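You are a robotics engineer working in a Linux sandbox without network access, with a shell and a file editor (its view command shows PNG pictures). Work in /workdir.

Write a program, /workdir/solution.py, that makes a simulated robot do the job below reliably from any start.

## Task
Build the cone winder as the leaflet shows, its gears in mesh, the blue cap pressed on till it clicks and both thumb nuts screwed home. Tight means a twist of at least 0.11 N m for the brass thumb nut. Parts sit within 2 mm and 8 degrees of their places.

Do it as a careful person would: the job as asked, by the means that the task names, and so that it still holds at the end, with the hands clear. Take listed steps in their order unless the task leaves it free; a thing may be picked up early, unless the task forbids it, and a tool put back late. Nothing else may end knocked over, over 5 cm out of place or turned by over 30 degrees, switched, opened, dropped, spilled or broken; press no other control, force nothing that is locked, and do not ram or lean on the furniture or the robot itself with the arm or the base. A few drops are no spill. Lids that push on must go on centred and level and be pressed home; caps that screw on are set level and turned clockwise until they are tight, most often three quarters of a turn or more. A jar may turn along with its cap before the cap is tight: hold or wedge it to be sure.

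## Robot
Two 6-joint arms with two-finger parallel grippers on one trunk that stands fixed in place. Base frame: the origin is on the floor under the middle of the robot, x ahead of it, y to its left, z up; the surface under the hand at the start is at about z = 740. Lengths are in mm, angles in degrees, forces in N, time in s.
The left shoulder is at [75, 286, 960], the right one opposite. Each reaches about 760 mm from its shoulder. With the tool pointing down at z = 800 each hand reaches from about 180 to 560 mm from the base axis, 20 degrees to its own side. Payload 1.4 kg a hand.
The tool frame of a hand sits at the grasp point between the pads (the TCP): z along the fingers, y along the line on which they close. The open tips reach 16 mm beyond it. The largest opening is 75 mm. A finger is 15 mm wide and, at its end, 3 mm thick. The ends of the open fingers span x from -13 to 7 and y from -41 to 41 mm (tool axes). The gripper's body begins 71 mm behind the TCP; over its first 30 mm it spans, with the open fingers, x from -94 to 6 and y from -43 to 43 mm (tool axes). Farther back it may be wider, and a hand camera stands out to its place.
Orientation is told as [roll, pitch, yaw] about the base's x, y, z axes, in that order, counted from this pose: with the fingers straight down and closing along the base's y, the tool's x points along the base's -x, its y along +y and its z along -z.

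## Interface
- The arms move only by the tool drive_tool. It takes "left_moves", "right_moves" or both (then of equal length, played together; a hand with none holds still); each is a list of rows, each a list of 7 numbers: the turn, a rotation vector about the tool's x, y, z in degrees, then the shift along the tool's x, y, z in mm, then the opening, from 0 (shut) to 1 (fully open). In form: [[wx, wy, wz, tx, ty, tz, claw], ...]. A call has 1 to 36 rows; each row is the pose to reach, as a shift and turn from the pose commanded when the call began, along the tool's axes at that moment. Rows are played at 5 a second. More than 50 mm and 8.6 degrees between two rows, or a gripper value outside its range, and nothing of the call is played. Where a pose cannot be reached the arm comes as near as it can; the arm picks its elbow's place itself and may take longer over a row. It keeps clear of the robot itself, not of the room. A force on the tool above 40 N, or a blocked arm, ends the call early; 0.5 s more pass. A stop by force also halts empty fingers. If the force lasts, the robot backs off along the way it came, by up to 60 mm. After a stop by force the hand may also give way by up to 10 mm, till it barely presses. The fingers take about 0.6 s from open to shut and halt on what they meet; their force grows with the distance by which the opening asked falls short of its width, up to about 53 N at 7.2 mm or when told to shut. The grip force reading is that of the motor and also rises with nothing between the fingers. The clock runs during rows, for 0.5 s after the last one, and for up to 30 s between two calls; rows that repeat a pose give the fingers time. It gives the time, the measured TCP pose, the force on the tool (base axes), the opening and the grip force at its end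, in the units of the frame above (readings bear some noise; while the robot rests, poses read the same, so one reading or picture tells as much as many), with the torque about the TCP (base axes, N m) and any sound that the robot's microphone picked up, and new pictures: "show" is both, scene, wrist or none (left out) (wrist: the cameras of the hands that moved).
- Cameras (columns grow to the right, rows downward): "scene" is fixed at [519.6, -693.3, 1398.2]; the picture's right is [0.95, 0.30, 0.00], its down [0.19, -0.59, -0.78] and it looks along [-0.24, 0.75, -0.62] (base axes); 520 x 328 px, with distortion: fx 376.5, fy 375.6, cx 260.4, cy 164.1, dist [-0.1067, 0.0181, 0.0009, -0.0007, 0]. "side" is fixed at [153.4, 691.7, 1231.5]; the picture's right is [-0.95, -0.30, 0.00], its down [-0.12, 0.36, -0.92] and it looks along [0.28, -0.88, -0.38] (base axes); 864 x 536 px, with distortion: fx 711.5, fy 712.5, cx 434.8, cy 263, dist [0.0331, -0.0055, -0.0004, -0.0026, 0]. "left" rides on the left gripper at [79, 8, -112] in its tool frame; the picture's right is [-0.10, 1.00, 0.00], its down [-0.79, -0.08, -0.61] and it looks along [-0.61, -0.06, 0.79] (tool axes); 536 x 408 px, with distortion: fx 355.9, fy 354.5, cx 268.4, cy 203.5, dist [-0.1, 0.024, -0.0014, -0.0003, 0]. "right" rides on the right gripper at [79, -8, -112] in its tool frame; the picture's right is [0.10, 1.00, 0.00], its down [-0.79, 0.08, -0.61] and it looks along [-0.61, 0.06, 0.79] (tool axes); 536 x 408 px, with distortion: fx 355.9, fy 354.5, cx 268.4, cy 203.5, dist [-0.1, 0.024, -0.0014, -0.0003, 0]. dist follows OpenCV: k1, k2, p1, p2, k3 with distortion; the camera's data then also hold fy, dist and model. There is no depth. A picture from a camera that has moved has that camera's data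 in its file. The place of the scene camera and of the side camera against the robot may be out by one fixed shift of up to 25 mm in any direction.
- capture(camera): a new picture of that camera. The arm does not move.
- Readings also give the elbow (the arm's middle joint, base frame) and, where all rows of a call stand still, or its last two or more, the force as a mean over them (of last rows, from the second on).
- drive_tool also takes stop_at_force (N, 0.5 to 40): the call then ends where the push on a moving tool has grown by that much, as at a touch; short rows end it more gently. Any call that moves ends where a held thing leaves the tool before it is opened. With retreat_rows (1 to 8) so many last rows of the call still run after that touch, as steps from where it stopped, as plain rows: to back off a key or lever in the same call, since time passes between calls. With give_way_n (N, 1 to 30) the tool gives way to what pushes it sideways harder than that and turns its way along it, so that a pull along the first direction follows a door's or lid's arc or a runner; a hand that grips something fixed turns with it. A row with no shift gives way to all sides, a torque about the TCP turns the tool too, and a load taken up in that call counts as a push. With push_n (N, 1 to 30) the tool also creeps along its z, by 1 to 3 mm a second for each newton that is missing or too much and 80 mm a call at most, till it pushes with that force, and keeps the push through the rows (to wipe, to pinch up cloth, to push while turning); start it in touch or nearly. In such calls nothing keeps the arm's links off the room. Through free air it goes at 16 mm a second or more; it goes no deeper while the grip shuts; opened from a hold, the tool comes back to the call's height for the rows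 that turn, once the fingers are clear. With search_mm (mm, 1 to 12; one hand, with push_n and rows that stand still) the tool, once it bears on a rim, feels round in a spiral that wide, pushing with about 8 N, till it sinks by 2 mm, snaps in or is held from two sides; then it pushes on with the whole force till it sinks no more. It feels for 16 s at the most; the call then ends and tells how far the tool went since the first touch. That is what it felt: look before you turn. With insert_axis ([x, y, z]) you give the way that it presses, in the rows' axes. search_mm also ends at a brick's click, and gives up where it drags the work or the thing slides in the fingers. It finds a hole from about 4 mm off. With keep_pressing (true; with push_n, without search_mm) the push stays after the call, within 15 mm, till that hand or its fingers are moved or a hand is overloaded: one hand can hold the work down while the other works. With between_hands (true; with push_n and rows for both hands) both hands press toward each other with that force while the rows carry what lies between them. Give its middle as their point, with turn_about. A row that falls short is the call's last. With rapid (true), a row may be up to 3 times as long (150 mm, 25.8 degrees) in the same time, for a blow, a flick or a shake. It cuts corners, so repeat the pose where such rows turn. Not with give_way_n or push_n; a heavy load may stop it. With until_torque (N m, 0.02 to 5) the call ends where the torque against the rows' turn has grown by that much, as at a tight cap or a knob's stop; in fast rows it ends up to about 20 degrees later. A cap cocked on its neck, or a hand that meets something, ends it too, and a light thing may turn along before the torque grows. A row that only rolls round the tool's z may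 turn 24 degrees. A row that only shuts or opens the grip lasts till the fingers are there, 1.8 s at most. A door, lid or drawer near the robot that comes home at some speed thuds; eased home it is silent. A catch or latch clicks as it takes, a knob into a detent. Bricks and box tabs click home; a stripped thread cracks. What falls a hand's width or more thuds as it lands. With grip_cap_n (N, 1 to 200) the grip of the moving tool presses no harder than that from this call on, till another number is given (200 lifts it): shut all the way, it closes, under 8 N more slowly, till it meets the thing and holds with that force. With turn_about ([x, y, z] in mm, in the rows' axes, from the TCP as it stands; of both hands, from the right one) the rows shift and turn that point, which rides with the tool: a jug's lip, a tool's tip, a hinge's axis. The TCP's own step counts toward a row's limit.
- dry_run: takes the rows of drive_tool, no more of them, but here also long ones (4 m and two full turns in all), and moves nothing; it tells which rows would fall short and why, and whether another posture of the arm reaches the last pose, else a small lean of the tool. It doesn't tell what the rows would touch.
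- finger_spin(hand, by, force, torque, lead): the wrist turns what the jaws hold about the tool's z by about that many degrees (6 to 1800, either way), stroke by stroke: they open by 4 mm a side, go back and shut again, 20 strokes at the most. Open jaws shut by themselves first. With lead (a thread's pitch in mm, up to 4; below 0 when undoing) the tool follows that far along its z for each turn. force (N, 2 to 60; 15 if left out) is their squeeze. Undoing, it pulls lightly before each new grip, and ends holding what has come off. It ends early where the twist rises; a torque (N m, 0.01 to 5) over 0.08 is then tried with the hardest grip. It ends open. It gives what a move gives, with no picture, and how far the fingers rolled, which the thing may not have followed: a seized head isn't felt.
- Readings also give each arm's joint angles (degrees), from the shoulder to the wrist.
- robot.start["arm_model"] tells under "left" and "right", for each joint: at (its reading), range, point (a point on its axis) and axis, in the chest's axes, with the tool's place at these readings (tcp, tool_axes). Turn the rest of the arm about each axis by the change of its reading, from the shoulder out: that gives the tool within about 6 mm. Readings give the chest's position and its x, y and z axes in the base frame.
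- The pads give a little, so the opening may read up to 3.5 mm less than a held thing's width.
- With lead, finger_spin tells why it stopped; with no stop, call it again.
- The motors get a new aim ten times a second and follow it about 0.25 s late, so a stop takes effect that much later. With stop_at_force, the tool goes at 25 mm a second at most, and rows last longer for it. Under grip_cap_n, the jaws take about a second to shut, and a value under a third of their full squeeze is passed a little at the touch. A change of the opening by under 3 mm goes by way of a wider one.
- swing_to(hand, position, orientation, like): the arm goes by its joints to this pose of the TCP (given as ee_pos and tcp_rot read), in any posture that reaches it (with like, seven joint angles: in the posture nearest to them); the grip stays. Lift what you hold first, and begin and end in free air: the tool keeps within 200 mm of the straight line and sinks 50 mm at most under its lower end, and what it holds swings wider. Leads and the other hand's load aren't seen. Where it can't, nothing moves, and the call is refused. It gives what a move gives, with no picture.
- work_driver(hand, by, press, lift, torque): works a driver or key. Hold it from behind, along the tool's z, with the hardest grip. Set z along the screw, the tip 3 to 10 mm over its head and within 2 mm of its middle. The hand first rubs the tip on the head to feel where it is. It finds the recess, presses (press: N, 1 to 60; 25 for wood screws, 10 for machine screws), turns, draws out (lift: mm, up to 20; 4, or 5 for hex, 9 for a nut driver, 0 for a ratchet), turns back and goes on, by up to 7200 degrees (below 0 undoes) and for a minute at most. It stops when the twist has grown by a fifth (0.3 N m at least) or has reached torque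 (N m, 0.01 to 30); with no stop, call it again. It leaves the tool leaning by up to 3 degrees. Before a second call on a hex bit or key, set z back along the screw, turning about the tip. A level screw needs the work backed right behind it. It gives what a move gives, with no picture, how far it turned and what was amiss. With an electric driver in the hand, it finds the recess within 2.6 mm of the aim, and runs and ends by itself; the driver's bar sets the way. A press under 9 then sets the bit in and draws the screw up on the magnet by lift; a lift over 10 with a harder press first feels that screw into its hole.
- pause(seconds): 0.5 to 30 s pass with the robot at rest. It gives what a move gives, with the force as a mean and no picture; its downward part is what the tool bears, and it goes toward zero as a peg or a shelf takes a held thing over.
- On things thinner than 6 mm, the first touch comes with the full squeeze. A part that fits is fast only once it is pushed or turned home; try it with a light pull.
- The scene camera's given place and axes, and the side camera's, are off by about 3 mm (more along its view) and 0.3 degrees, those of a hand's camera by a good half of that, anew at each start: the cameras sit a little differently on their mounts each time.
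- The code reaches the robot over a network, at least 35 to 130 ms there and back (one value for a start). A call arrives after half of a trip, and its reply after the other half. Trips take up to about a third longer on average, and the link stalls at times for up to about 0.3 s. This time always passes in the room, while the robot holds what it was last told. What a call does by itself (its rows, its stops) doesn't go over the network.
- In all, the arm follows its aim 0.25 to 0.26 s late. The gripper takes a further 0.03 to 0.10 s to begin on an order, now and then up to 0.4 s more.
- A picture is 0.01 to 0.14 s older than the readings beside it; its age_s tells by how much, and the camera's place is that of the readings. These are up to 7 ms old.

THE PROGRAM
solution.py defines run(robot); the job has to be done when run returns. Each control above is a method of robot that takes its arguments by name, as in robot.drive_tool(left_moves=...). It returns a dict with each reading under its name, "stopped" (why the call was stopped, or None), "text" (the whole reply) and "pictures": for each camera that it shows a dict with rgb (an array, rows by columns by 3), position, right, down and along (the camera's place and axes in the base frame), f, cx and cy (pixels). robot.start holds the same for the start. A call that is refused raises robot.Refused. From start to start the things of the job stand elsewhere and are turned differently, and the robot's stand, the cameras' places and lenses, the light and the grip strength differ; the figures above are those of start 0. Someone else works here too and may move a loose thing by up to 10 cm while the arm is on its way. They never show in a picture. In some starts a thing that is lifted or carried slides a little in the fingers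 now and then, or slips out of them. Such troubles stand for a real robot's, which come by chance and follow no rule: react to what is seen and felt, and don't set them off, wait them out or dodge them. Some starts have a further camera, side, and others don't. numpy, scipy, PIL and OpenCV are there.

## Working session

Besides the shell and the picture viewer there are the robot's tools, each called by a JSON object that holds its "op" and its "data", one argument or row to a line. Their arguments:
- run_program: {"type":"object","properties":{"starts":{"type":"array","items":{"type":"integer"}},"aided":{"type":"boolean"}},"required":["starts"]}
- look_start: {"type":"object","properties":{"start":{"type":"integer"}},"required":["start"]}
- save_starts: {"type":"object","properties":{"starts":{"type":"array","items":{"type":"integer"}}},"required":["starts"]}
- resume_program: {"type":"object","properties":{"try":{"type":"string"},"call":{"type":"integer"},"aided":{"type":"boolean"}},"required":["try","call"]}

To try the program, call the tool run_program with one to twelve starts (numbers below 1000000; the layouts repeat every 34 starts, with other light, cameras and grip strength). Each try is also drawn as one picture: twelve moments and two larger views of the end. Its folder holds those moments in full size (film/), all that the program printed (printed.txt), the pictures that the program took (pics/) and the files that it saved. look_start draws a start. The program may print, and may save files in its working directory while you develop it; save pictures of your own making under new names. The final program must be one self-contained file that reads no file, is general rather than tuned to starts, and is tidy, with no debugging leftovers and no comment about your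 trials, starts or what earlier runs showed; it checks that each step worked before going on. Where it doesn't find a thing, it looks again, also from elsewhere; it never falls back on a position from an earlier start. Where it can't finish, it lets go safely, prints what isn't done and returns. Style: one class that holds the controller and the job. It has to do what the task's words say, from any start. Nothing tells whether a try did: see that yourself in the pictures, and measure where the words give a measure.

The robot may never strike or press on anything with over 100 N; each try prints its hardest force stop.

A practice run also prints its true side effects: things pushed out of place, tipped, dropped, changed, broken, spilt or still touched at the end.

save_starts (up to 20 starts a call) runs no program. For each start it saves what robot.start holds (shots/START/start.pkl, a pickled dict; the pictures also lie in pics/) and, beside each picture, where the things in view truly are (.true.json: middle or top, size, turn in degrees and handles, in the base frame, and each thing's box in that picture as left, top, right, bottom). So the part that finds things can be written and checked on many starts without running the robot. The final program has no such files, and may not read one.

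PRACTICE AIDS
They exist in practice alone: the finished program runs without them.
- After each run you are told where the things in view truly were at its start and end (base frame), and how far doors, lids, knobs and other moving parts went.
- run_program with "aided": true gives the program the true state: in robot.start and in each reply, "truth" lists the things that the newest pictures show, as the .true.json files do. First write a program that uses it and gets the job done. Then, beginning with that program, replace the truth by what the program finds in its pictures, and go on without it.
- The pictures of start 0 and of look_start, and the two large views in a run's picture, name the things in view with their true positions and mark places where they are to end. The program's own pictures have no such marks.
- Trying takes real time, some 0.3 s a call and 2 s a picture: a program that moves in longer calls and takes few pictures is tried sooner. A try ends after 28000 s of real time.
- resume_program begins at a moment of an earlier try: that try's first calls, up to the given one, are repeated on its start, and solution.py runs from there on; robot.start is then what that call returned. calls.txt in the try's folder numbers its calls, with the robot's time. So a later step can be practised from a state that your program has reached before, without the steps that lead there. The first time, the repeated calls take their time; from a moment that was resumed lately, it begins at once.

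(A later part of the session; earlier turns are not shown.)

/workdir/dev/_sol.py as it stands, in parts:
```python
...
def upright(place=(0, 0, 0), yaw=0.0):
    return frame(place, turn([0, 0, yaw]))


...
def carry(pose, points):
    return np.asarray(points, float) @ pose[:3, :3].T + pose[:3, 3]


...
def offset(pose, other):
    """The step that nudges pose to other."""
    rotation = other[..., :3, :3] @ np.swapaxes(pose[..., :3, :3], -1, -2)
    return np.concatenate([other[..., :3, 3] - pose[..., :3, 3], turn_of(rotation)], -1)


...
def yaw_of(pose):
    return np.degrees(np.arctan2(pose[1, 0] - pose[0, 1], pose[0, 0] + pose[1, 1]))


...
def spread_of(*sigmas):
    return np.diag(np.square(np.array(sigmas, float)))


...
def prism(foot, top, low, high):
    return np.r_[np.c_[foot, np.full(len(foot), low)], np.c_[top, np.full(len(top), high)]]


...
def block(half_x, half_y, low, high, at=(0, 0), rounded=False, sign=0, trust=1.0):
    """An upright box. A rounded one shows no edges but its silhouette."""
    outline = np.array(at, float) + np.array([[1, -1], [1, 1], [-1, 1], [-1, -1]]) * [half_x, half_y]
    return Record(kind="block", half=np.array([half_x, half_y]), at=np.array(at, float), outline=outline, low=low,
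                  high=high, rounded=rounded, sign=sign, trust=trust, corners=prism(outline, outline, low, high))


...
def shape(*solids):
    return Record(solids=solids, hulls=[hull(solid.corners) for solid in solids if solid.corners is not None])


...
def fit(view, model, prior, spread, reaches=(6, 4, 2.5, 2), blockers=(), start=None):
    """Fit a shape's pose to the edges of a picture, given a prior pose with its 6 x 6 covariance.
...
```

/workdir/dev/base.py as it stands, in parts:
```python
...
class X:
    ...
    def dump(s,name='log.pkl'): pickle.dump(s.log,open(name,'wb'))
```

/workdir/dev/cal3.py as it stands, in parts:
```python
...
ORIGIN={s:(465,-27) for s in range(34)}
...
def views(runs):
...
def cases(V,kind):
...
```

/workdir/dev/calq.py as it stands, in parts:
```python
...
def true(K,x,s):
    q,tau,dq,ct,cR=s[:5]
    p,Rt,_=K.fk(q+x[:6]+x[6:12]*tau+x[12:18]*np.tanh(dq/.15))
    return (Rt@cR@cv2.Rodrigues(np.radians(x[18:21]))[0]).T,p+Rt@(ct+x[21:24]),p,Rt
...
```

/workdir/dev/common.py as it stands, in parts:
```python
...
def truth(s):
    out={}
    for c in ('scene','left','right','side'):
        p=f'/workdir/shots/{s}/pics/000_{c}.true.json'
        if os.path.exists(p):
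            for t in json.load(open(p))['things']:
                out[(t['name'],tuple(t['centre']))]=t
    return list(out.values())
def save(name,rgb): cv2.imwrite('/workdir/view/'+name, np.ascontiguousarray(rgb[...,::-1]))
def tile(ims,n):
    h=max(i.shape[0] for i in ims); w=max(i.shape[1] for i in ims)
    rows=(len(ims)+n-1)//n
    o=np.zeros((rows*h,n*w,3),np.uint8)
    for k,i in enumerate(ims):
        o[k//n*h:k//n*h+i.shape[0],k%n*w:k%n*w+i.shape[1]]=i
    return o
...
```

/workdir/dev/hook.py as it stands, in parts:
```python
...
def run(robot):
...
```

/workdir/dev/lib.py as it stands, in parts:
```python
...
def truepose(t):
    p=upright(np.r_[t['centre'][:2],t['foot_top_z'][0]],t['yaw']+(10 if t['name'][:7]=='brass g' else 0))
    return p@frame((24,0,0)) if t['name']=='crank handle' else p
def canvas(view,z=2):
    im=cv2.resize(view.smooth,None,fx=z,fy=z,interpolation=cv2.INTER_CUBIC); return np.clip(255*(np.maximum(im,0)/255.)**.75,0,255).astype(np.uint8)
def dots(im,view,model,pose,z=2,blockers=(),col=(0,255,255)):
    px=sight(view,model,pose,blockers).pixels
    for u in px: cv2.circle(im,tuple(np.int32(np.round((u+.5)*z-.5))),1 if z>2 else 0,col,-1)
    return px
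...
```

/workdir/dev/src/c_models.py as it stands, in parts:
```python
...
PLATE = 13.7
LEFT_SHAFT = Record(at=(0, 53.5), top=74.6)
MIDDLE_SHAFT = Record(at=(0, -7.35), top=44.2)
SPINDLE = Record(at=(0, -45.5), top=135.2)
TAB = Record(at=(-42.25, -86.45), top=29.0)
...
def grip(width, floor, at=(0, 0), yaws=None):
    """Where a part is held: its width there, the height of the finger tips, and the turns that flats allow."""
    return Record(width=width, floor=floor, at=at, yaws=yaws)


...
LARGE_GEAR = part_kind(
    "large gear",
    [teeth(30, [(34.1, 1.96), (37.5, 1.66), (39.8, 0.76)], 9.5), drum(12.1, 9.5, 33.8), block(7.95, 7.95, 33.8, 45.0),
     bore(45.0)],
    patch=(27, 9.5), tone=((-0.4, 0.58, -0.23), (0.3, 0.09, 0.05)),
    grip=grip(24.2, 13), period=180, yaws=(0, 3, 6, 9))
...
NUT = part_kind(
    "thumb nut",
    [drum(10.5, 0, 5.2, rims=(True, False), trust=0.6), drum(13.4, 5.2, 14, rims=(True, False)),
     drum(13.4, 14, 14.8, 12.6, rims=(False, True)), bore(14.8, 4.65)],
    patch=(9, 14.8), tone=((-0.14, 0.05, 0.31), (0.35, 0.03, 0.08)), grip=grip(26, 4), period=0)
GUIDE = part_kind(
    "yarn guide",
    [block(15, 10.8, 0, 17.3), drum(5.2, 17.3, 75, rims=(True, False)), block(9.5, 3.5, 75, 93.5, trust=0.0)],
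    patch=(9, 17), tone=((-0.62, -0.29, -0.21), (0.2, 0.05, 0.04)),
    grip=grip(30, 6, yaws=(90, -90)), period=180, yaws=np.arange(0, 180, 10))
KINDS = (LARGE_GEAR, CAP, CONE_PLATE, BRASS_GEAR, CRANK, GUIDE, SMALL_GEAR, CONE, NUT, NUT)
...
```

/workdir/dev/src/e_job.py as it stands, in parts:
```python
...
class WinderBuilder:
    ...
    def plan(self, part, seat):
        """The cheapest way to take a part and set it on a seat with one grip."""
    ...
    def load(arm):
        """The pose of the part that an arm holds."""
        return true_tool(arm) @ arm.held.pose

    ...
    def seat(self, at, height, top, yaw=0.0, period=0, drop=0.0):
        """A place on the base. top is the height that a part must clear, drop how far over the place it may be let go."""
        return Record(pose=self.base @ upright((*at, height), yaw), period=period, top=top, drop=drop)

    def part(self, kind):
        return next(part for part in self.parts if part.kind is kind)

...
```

```bash
cd /workdir/dev; cat > t4.py <<'E'
from cal3 import *
runs=['022_start%d'%s for s in (34,35,36,37,38)]
V=list(views(runs)); pickle.dump(0,open('/dev/null','wb'))
SQ=shape(block(7.95,7.95,33.8,45.0))
ims=[]
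for v,pose,po,others,tilt in cases(V,LARGE_GEAR):
    if any(n=='crank' and p is not None and p[2,3]>745 for n,p in v.r['parts']) or (v.r['held'] and v.r['held'][0]=='crank'): continue
    f=max((fit(v,LARGE_GEAR.model,pose@upright(yaw=y),spread_of(2,2,2,.5+tilt/2,.5+tilt/2,2),(4,3,2),others) for y in (0,)),key=lambda f:f.support)
    sc=[fit(v,SQ,f.pose@upright(yaw=y),spread_of(.3,.3,.3,.1,.1,.1),(2,2),others) for y in range(-18,19,6)]
    fr=max((fit(v,SQ,f.pose@upright(yaw=y),spread_of(.4,.4,.4,.1,.1,8),(3,2,2),others) for y in range(-18,19,12)),key=lambda f:f.support)
    print(v.run[-2:],v.r['n'],'d%.0f'%np.linalg.norm(pose[:3,3]-v.eye[:3,3]),'%.2f'%f.support,'teeth %.1f'%offset(pose,f.pose)[5],np.array([s.support for s in sc]),'free %.1f %.2f n%.0f'%(offset(f.pose,fr.pose)[5],fr.support,fr.count))
    im=canvas(v,5); px=dots(im,v,SQ,f.pose,5,others)
    if len(px): c=(px.min(0)+px.max(0))/2*5; ims.append(np.ascontiguousarray(cv2.getRectSubPix(im,(340,340),tuple(map(float,c)))[::-1,::-1]))
save('a.png',tile(ims[::2][:15],5))
E
python t4.py
```

```text
34 17 d207 0.68 teeth 0.5 [0.19 0.22 0.31 0.57 0.34 0.15 0.11] free 0.7 0.58 n30
34 18 d202 0.71 teeth 0.4 [0.14 0.18 0.3  0.58 0.33 0.19 0.18] free 0.7 0.59 n31
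34 19 d157 0.68 teeth 0.5 [0.17 0.19 0.34 0.63 0.27 0.18 0.17] free -0.1 0.59 n30
34 20 d157 0.69 teeth -0.0 [0.18 0.2  0.33 0.65 0.3  0.23 0.18] free 0.0 0.64 n41
34 21 d157 0.69 teeth -0.0 [0.18 0.2  0.35 0.7  0.31 0.23 0.18] free -0.1 0.68 n43
34 22 d206 0.69 teeth 0.3 [0.12 0.16 0.31 0.51 0.27 0.21 0.16] free -1.7 0.53 n21
35 19 d206 0.65 teeth -0.4 [0.17 0.23 0.32 0.48 0.34 0.24 0.2 ] free 0.1 0.49 n26
35 20 d204 0.65 teeth -0.4 [0.18 0.23 0.32 0.46 0.35 0.22 0.2 ] free -0.1 0.46 n24
35 21 d157 0.27 teeth 0.6 [0.22 0.22 0.29 0.2  0.29 0.23 0.22] free 6.2 0.33 n23
35 22 d157 0.66 teeth -0.0 [0.17 0.23 0.38 0.49 0.32 0.3  0.23] free -2.8 0.48 n32
35 23 d157 0.67 teeth -0.0 [0.16 0.19 0.35 0.43 0.26 0.21 0.19] free -2.5 0.44 n30
35 24 d213 0.71 teeth 0.4 [0.11 0.17 0.29 0.46 0.31 0.23 0.21] free -0.9 0.46 n22
36 16 d214 0.63 teeth -0.2 [0.29 0.33 0.34 0.36 0.35 0.33 0.3 ] free -3.7 0.36 n17
36 17 d213 0.62 teeth -0.1 [0.14 0.17 0.34 0.39 0.31 0.26 0.21] free -2.7 0.39 n18
36 18 d214 0.62 teeth -0.2 [0.19 0.27 0.45 0.42 0.33 0.25 0.2 ] free -4.7 0.46 n21
36 19 d153 0.60 teeth -0.2 [0.37 0.42 0.57 0.55 0.48 0.44 0.41] free -4.1 0.61 n35
36 20 d153 0.63 teeth -0.0 [0.32 0.32 0.36 0.52 0.51 0.4  0.39] free 1.5 0.55 n31
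36 21 d154 0.43 teeth 1.9 [0.22 0.35 0.37 0.43 0.46 0.41 0.41] free 0.4 0.54 n30
36 22 d155 0.43 teeth 2.1 [0.25 0.4  0.42 0.45 0.48 0.44 0.36] free 0.6 0.58 n33
36 23 d234 0.68 teeth 0.1 [0.21 0.3  0.41 0.39 0.28 0.24 0.2 ] free -4.4 0.44 n16
37 17 d208 0.68 teeth 0.5 [0.15 0.21 0.32 0.5  0.37 0.2  0.13] free 1.0 0.50 n21
37 18 d206 0.68 teeth 0.7 [0.12 0.2  0.35 0.5  0.32 0.18 0.15] free -0.9 0.51 n21
37 19 d162 0.67 teeth 0.6 [0.17 0.19 0.31 0.54 0.32 0.21 0.17] free 0.1 0.58 n30
37 20 d162 0.68 teeth -0.0 [0.22 0.19 0.3  0.7  0.36 0.29 0.21] free -0.1 0.70 n36
37 21 d162 0.70 teeth 0.0 [0.25 0.2  0.36 0.65 0.31 0.23 0.19] free -0.3 0.65 n33
37 22 d214 0.68 teeth -0.2 [0.17 0.15 0.27 0.38 0.26 0.15 0.13] free -1.1 0.41 n16
38 18 d212 0.63 teeth -0.4 [0.15 0.22 0.38 0.4  0.33 0.22 0.17] free -3.0 0.43 n21
38 19 d207 0.62 teeth -0.5 [0.14 0.17 0.34 0.39 0.28 0.2  0.15] free -2.3 0.42 n21
38 20 d155 0.58 teeth -0.5 [0.21 0.2  0.33 0.43 0.29 0.29 0.26] free -1.0 0.45 n27
38 21 d155 0.26 teeth 1.6 [0.2  0.29 0.25 0.3  0.31 0.3  0.24] free -0.4 0.41 n25
38 22 d155 0.27 teeth 1.4 [0.19 0.22 0.34 0.45 0.39 0.35 0.29] free 0.7 0.49 n29
38 23 d210 0.63 teeth 0.5 [0.11 0.16 0.26 0.31 0.21 0.17 0.14] free -3.5 0.29 n14
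38 25 d239 0.48 teeth -0.8 [0.36 0.59 0.61 0.51 0.43 0.37 0.33] free -8.8 0.61 n10
```

View /workdir/view/a.png

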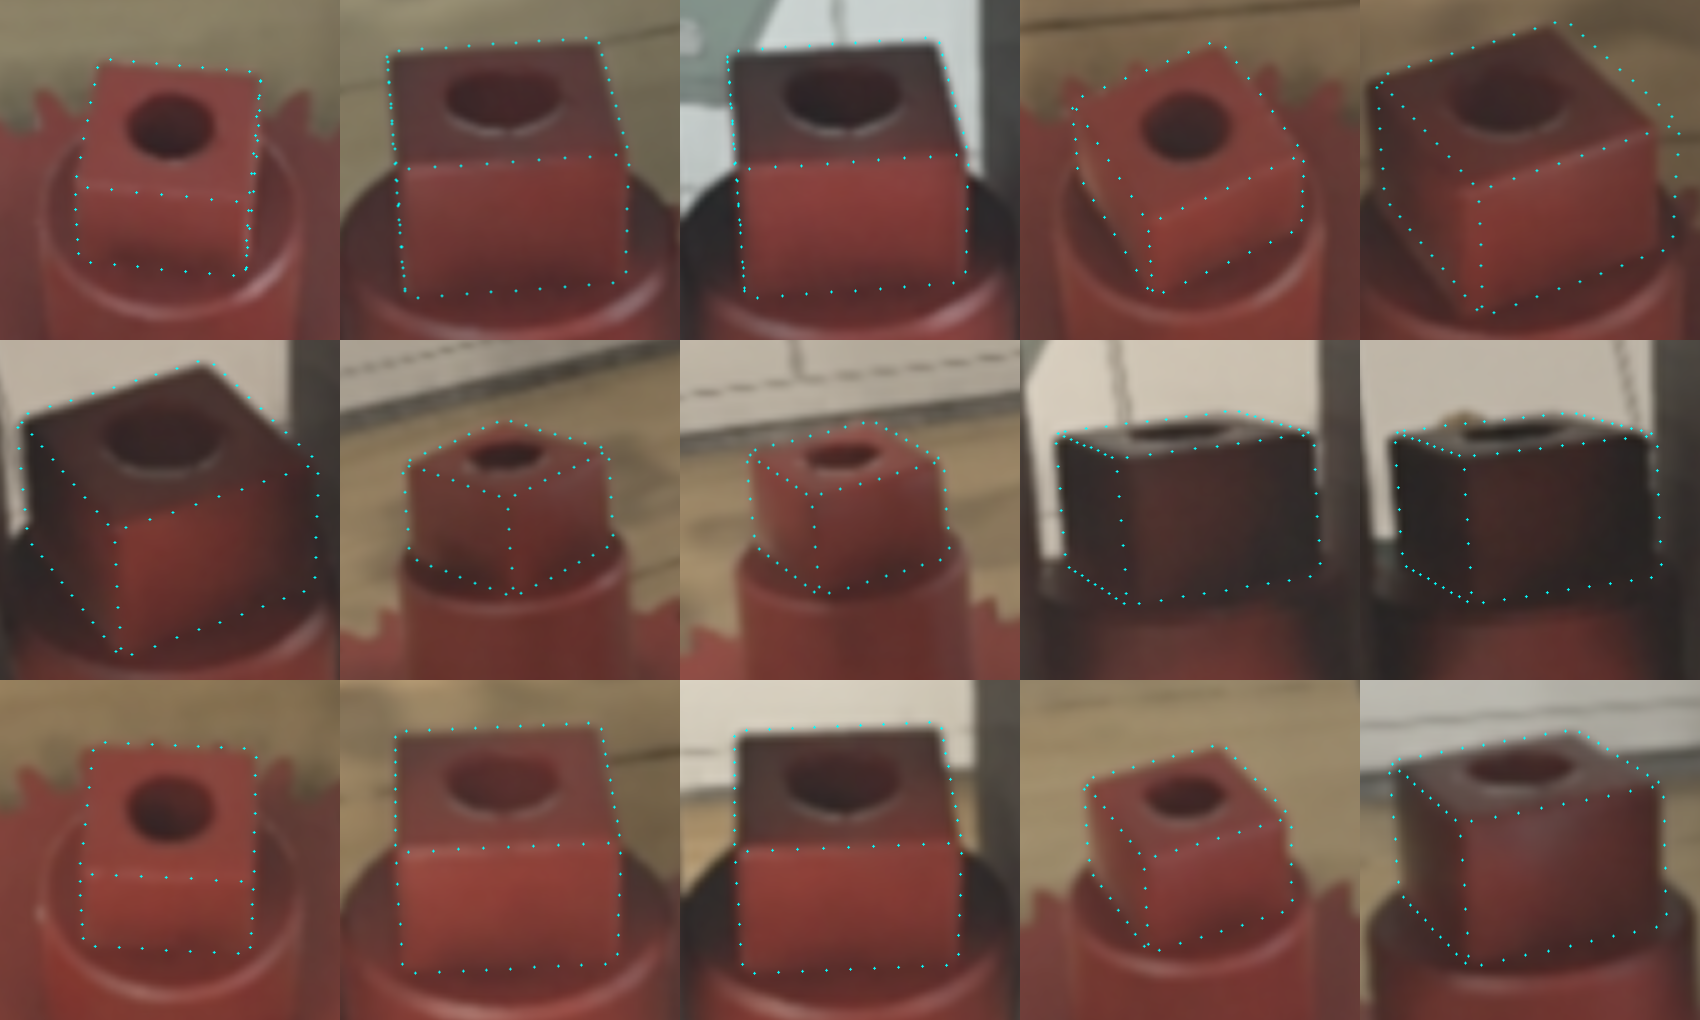

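```bash
cd /workdir/dev; cat > planall.py <<'E'
from cal3 import *
import sys,time
class R: pass
def world(s):
    r=R(); r.start=load(s); w=WinderBuilder(r); w.base=upright((*ORIGIN[s],740)); T=[t for t in truth(s) if t['name'] in KINDS]
    for p in w.parts:
        t=next(t for t in T if KINDS[t['name']] is p.kind); T.remove(t); p.pose=truepose(t)
    return w
def assembled(w):
    nuts=[(LEFT_SHAFT,63.2),(SPINDLE,123.5)]
    for p in w.parts:
        k=p.kind
        if k is GUIDE: continue
        sh,h=nuts.pop() if k is NUT else {'small gear':(SPINDLE,16),'brass gear':(MIDDLE_SHAFT,16),'large gear':(LEFT_SHAFT,16),'crank':(LEFT_SHAFT,50),'blue cap':(MIDDLE_SHAFT,36),'cone plate':(SPINDLE,50),'cone':(SPINDLE,62)}[k.name]
        p.pose=w.seat(sh.at,h,0,-90).pose
E
cat > t5.py <<'E'
from planall import *
for s in range(34):
    w=world(s); assembled(w); p=w.part(GUIDE); out=[]
    for g in (grip(30,6,yaws=(90,-90)),grip(10.4,28,yaws=(-8,0,8,172,180,188)),grip(10.4,45,yaws=(-8,0,8,172,180,188)),grip(7,78,yaws=(0,180)),grip(19,76,yaws=(90,-90))):
        GUIDE.grip=g; pl=w.plan(p,w.seat(TAB.at,PLATE,TAB.top,90,180))
        out.append('%s%2.0f %4.0f %4.0f %5.1f'%(pl.arm.side[0],pl.tilt,pl.first,pl.last,pl.cost))
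    print('%2d'%s,ORIGIN[s],p.pose[:2,3].round(),'%4.0f'%yaw_of(p.pose),' | '.join(out),flush=True)
E
time python t5.py
```

```text
 0 (465, -27) [ 451. -284.] -124 r40  -34    0  12.5 | r 0   64  -82   1.9 | r 0   64  -82   1.9 | r 0   56   90   1.5 | r10  -34    0   0.6
 1 (465, -27) [ 320. -278.]  -65 r40 -155    0 207.3 | r 0  -57  -82   1.8 | r 0  -57  -82   1.8 | r 0  -65   90   1.6 | r10   25    0   0.5
 2 (565, -127) [ 369. -233.]  -95 r40   -5    0  12.2 | r 0  -87  -82   1.7 | r 0  -87  -82   1.7 | r 0   85  -90   1.9 | r15   -5    0   0.3
 3 (465, -27) [ 339. -263.]  -90 r25    0    0 202.8 | r 0  -82  -82   2.1 | r 0  -82  -82   2.1 | r 0  -90   90   1.8 | r10    0    0   0.2
 4 (565, -27) [ 570. -277.]  -58 r40   32    0  12.5 | r30  -50   98   2.9 | r25  -58   90   2.7 | r25  -58   90   2.9 | r25   32    0   1.0
 5 (465, -27) [ 264. -193.] -107 l40  -17    0 205.9 | r 0   81  -82   2.0 | r 0   81  -82   2.0 | r 0   73   90   1.6 | r10  -17    0   0.4
 6 (465, -27) [ 424. -277.]  -63 r40   27    0  12.4 | r 0  -55  -82   1.8 | r 0  -55  -82   1.8 | r 0  -63   90   1.5 | r10   27    0   0.5
 7 (465, -27) [ 352. -298.]  -74 r40   16    0  20.8 | r 0  -66  -82   1.9 | r 0  -66  -82   1.9 | r 0  -74   90   1.6 | r10   16    0   0.4
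 8 (465, -27) [ 432. -241.] -113 r40  -23    0  12.4 | r 0   75  -82   2.0 | r 0   75  -82   2.0 | r 0   67   90   1.6 | r10  -23    0   0.5
 9 (465, -27) [ 467. -287.] -113 r40  -23    0  12.4 | r 0   75  -82   2.0 | r 0   75  -82   2.0 | r 0   67   90   1.6 | r10  -23    0   0.5
10 (565, -27) [ 551. -245.]  -59 r40   31    0  12.5 | r35  -59   90   2.9 | r25  -59   90   2.5 | r25  -59   90   2.7 | r20   31    0   0.8
11 (465, -77) [ 393. -313.]  -80 r40   10    0  12.2 | r 0  -72  -82   1.5 | r 0  -72  -82   1.5 | r 0  -80   90   1.7 | r10   10    0   0.3
12 (515, -27) [ 451. -272.]  -56 r40   34    0  12.5 | r 0  -48  -82   1.3 | r 0  -48  -82   1.3 | r10  -56   90   1.6 | r10   34    0   0.6
13 (465, -27) [ 266. -191.] -104 l40  -14    0 205.9 | r 0   84  -82   2.1 | r 0   84  -82   2.1 | r 0   76   90   1.7 | r10  -14    0   0.4
14 (465, -27) [ 488. -264.]  -56 r40   34    0  12.5 | r 0  -48  -82   1.7 | r 0  -48  -82   1.7 | r 0  -56   90   1.5 | r10   34    0   0.6
15 (515, -27) [ 535. -295.] -120 r40  -30    0  12.4 | r35   52   82   2.7 | r25   60   90   2.2 | r15   60   90   1.9 | r15  -30    0   0.6
16 (465, -77) [ 268. -192.]  -73 r40   17    0 205.9 | r 0  -65  -82   1.5 | r 0  -65  -82   1.5 | r 0  -73   90   1.6 | r10   17    0   0.4
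17 (465, -27) [ 517. -259.]  -94 r40   -4    0  12.2 | r 0  -86  -82   2.1 | r 0  -86  -82   2.1 | r 0  -94   90   1.8 | r15   -4    0   0.3
18 (465, -27) [ 378. -204.]  -87 r40    3    0  12.2 | r 0  -79  -82   2.0 | r 0  -79  -82   2.0 | r 0  -87   90   1.8 | r10    3    0   0.3
19 (515, -77) [ 468. -307.] -123 r40  -33    0  12.5 | r 0   57  -90   1.5 | r 0   57  -90   1.5 | r 0   57  -90   1.5 | r10  -33    0   0.6
20 (465, -27) [ 341. -290.] -122 r40  -32    0  12.7 | r 0   66  -82   1.9 | r 0   66  -82   1.9 | r 0   58   90   1.5 | r10  -32    0   0.6
21 (465, -27) [ 398. -299.]  -76 r40   14    0  12.3 | r 0  -68  -82   1.9 | r 0  -68  -82   1.9 | r 0  -76   90   1.7 | r10   14    0   0.4
22 (465, -27) [ 346. -283.]  -97 r25   -7    0 202.4 | r 0  -89  -82   2.1 | r 0  -89  -82   2.1 | r 0   83   90   1.7 | r10   -7    0   0.3
23 (515, -77) [ 539. -363.] -114 r40  -24    0  12.4 | r 0 -114  -90   2.3 | r 0 -114  -90   2.3 | r15   66   90   2.1 | r15  -24    0   0.6
24 (565, -27) [ 548. -315.] -110 r40  -20    0  12.3 | r35   62   82   2.8 | r25   62   82   2.4 | r25   70   90   2.8 | r20  -20    0   0.7
25 (565, -27) [ 414. -260.]  -88 r40    2    0  12.2 | r 0  -80  -82   2.0 | r 0  -80  -82   2.1 | r20  -88   90   2.8 | r20    2    0   0.5
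26 (465, -77) [ 416. -359.] -120 r40  -30    0  12.4 | r 0   68  -82   1.5 | r 0   68  -82   1.5 | r 0   60   90   1.5 | r10  -30    0   0.5
27 (465, -27) [ 440. -292.]  -67 r40   23    0  12.4 | r 0  -59  -82   1.8 | r 0  -59  -82   1.8 | r 0  -67   90   1.6 | r10   23    0   0.5
28 (465, -27) [ 459. -302.] -114 r40  -24    0  12.4 | r 0   74  -82   2.0 | r 0   74  -82   2.0 | r 0   66   90   1.6 | r10  -24    0   0.5
29 (515, -27) [ 432. -305.]  -54 r40   36    0  12.5 | r 0  -46  -82   1.3 | r 0  -46  -82   1.3 | r10  -54   90   1.6 | r10   36    0   0.6
30 (515, -77) [ 360. -311.] -102 r40  -12    0  12.3 | r 0   78  -90   1.7 | r 0   78  -90   1.7 | r 0   78  -90   1.7 | r10  -12    0   0.4
31 (465, -27) [ 306. -263.] -109 l40  -19    0 206.9 | r 0   79  -82   2.0 | r 0   79  -82   2.0 | r 0   71   90   1.6 | r10  -19    0   0.4
32 (465, -27) [ 290. -259.]  -83 r40    7    0 205.8 | r 0  -75  -82   2.0 | r 0  -75  -82   2.0 | r 0  -83   90   1.7 | r10    7    0   0.3
33 (465, -27) [ 351. -293.]  -87 r40    3    0  94.0 | r 0  -79  -82   2.0 | r 0  -79  -82   2.0 | r 0  -87   90   1.8 | r10    3    0   0.3
real	4m7.333s
user	3m46.454s
sys	0m18.234s
```

```bash
cd /workdir/dev; cat > t4.py <<'E'
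from cal3 import *
runs=['022_start%d'%s for s in (34,35,36,37,38)]
V=list(views(runs))
def sq(h,b,lo,hi):
    s=block(h,h,lo,hi)
    if b:
        o=np.array([[h,-h+b],[h,h-b],[h-b,h],[-h+b,h],[-h,h-b],[-h,-h+b],[-h+b,-h],[h-b,-h]]); s.outline=o; s.corners=prism(o,o,lo,hi)
    return shape(s)
C=[]
for v,pose,po,others,tilt in cases(V,LARGE_GEAR):
    if any(n=='crank' and p is not None and p[2,3]>745 for n,p in v.r['parts']) or (v.r['held'] and v.r['held'][0]=='crank'): continue
    f=max((fit(v,LARGE_GEAR.model,pose@upright(yaw=y),spread_of(2,2,2,.5+tilt/2,.5+tilt/2,2),(4,3,2),others) for y in (0,-2,2)),key=lambda f:f.support)
    if f.support>.5: C.append((v,f.pose,others))
for par in ((7.95,0,33.8,45),(7.7,0,33.8,45),(7.7,0,34,44.6),(7.95,.7,33.8,45),(7.95,1.2,33.8,45)):
    SQ=sq(*par)
    F=[max((fit(v,SQ,p@upright(yaw=y),spread_of(.6,.6,.6,.1,.1,8),(3,2,2),o) for y in (-9,0,9)),key=lambda f:f.support) for v,p,o in C]
    e=np.array([offset(c[1],f.pose)[5] for c,f in zip(C,F)]); print(par,e.round(0).astype(int),'rms %.1f'%np.sqrt((e**2).mean()),'sup %.2f'%np.mean([f.support for f in F]))
print(np.array([np.degrees(np.arcsin((v.eye[2,3]-p[2,3]-45)/np.linalg.norm(v.eye[:3,3]-carry(p,[0,0,45])))) for v,p,o in C]).round().astype(int))
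for s in (34,35,37):
    r=pickle.load(open('/workdir/runs/022_start%d/views.pkl'%s,'rb'))
    print([[ (t['tilt']) for t in x['truth'] if t['name'].startswith('crank')] for x in r[25::6]])
E
python t4.py; python - <<'E'
import json,glob
for s in (0,2,4,5,12):
    for f in glob.glob('/workdir/shots/%d/pics/*.true.json'%s):
        t=json.load(open(f)); t=t if isinstance(t,list) else t['things']
        l=[x for x in t if 'leaf' in x['name'] or 'rack' in x['name']]
        if l: print(s,[{k:v for k,v in x.items() if k!='box'} for x in l]); break
E
```

```text
(7.95, 0, 33.8, 45) [ 1  0  0  0  0 -1  0  0  0  0 -3 -1  6 -1 -5 -4  4  2  5 -3  1 -1  0  0  0 -2 -3 -2 -1 -2  1 -1] rms 2.3 sup 0.51
(7.7, 0, 33.8, 45) [-2  3  1  2  0 -1  1  2  1  0  0  2 -2  0  0  1  5  5  6 -1 -1 -3  0  0 -2  1  1  1  0  1 -2  0] rms 2.1 sup 0.53
(7.7, 0, 34, 44.6) [-2  3  0  2  1 -1  1  2  1  0  1  2  6  0  0  1  5  5  6  1 -1 -1 -1  2  0  3  0  1  0  1  0  0] rms 2.3 sup 0.52
(7.95, 0.7, 33.8, 45) [ 1  1  0  0  0 -1  2  3  3 -2  2  1  5  0 -1  2  6  7  7  1  0 -1  0  0  0 -2 -1  1  1  2  1 -1] rms 2.6 sup 0.47
(7.95, 1.2, 33.8, 45) [ 2  1  0  0  0 -2  3  4  3  4 -3  4  5  5  6 11  9  9  9  2  0 -1  1  1  0 -1  4  4  5  4  3  3] rms 4.4 sup 0.44
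[49 50 32 35 34 50 51 51 35 37 36 48 22 23 22  8 10 13 11 22 51 51 34 37 35 51 33 34 19 22 21 31]
[[1], [6], [6], [6], [6], [6], [6], [2], [2], [2], [2], [2]]
[[0], [6], [6], [6], [6], [6], [6], [4], [2], [2], [2], [2], [2]]
[[1], [6], [6], [6], [6], [6], [6], [6], [6], [4], [2], [2], [2], [2], [2]]
```

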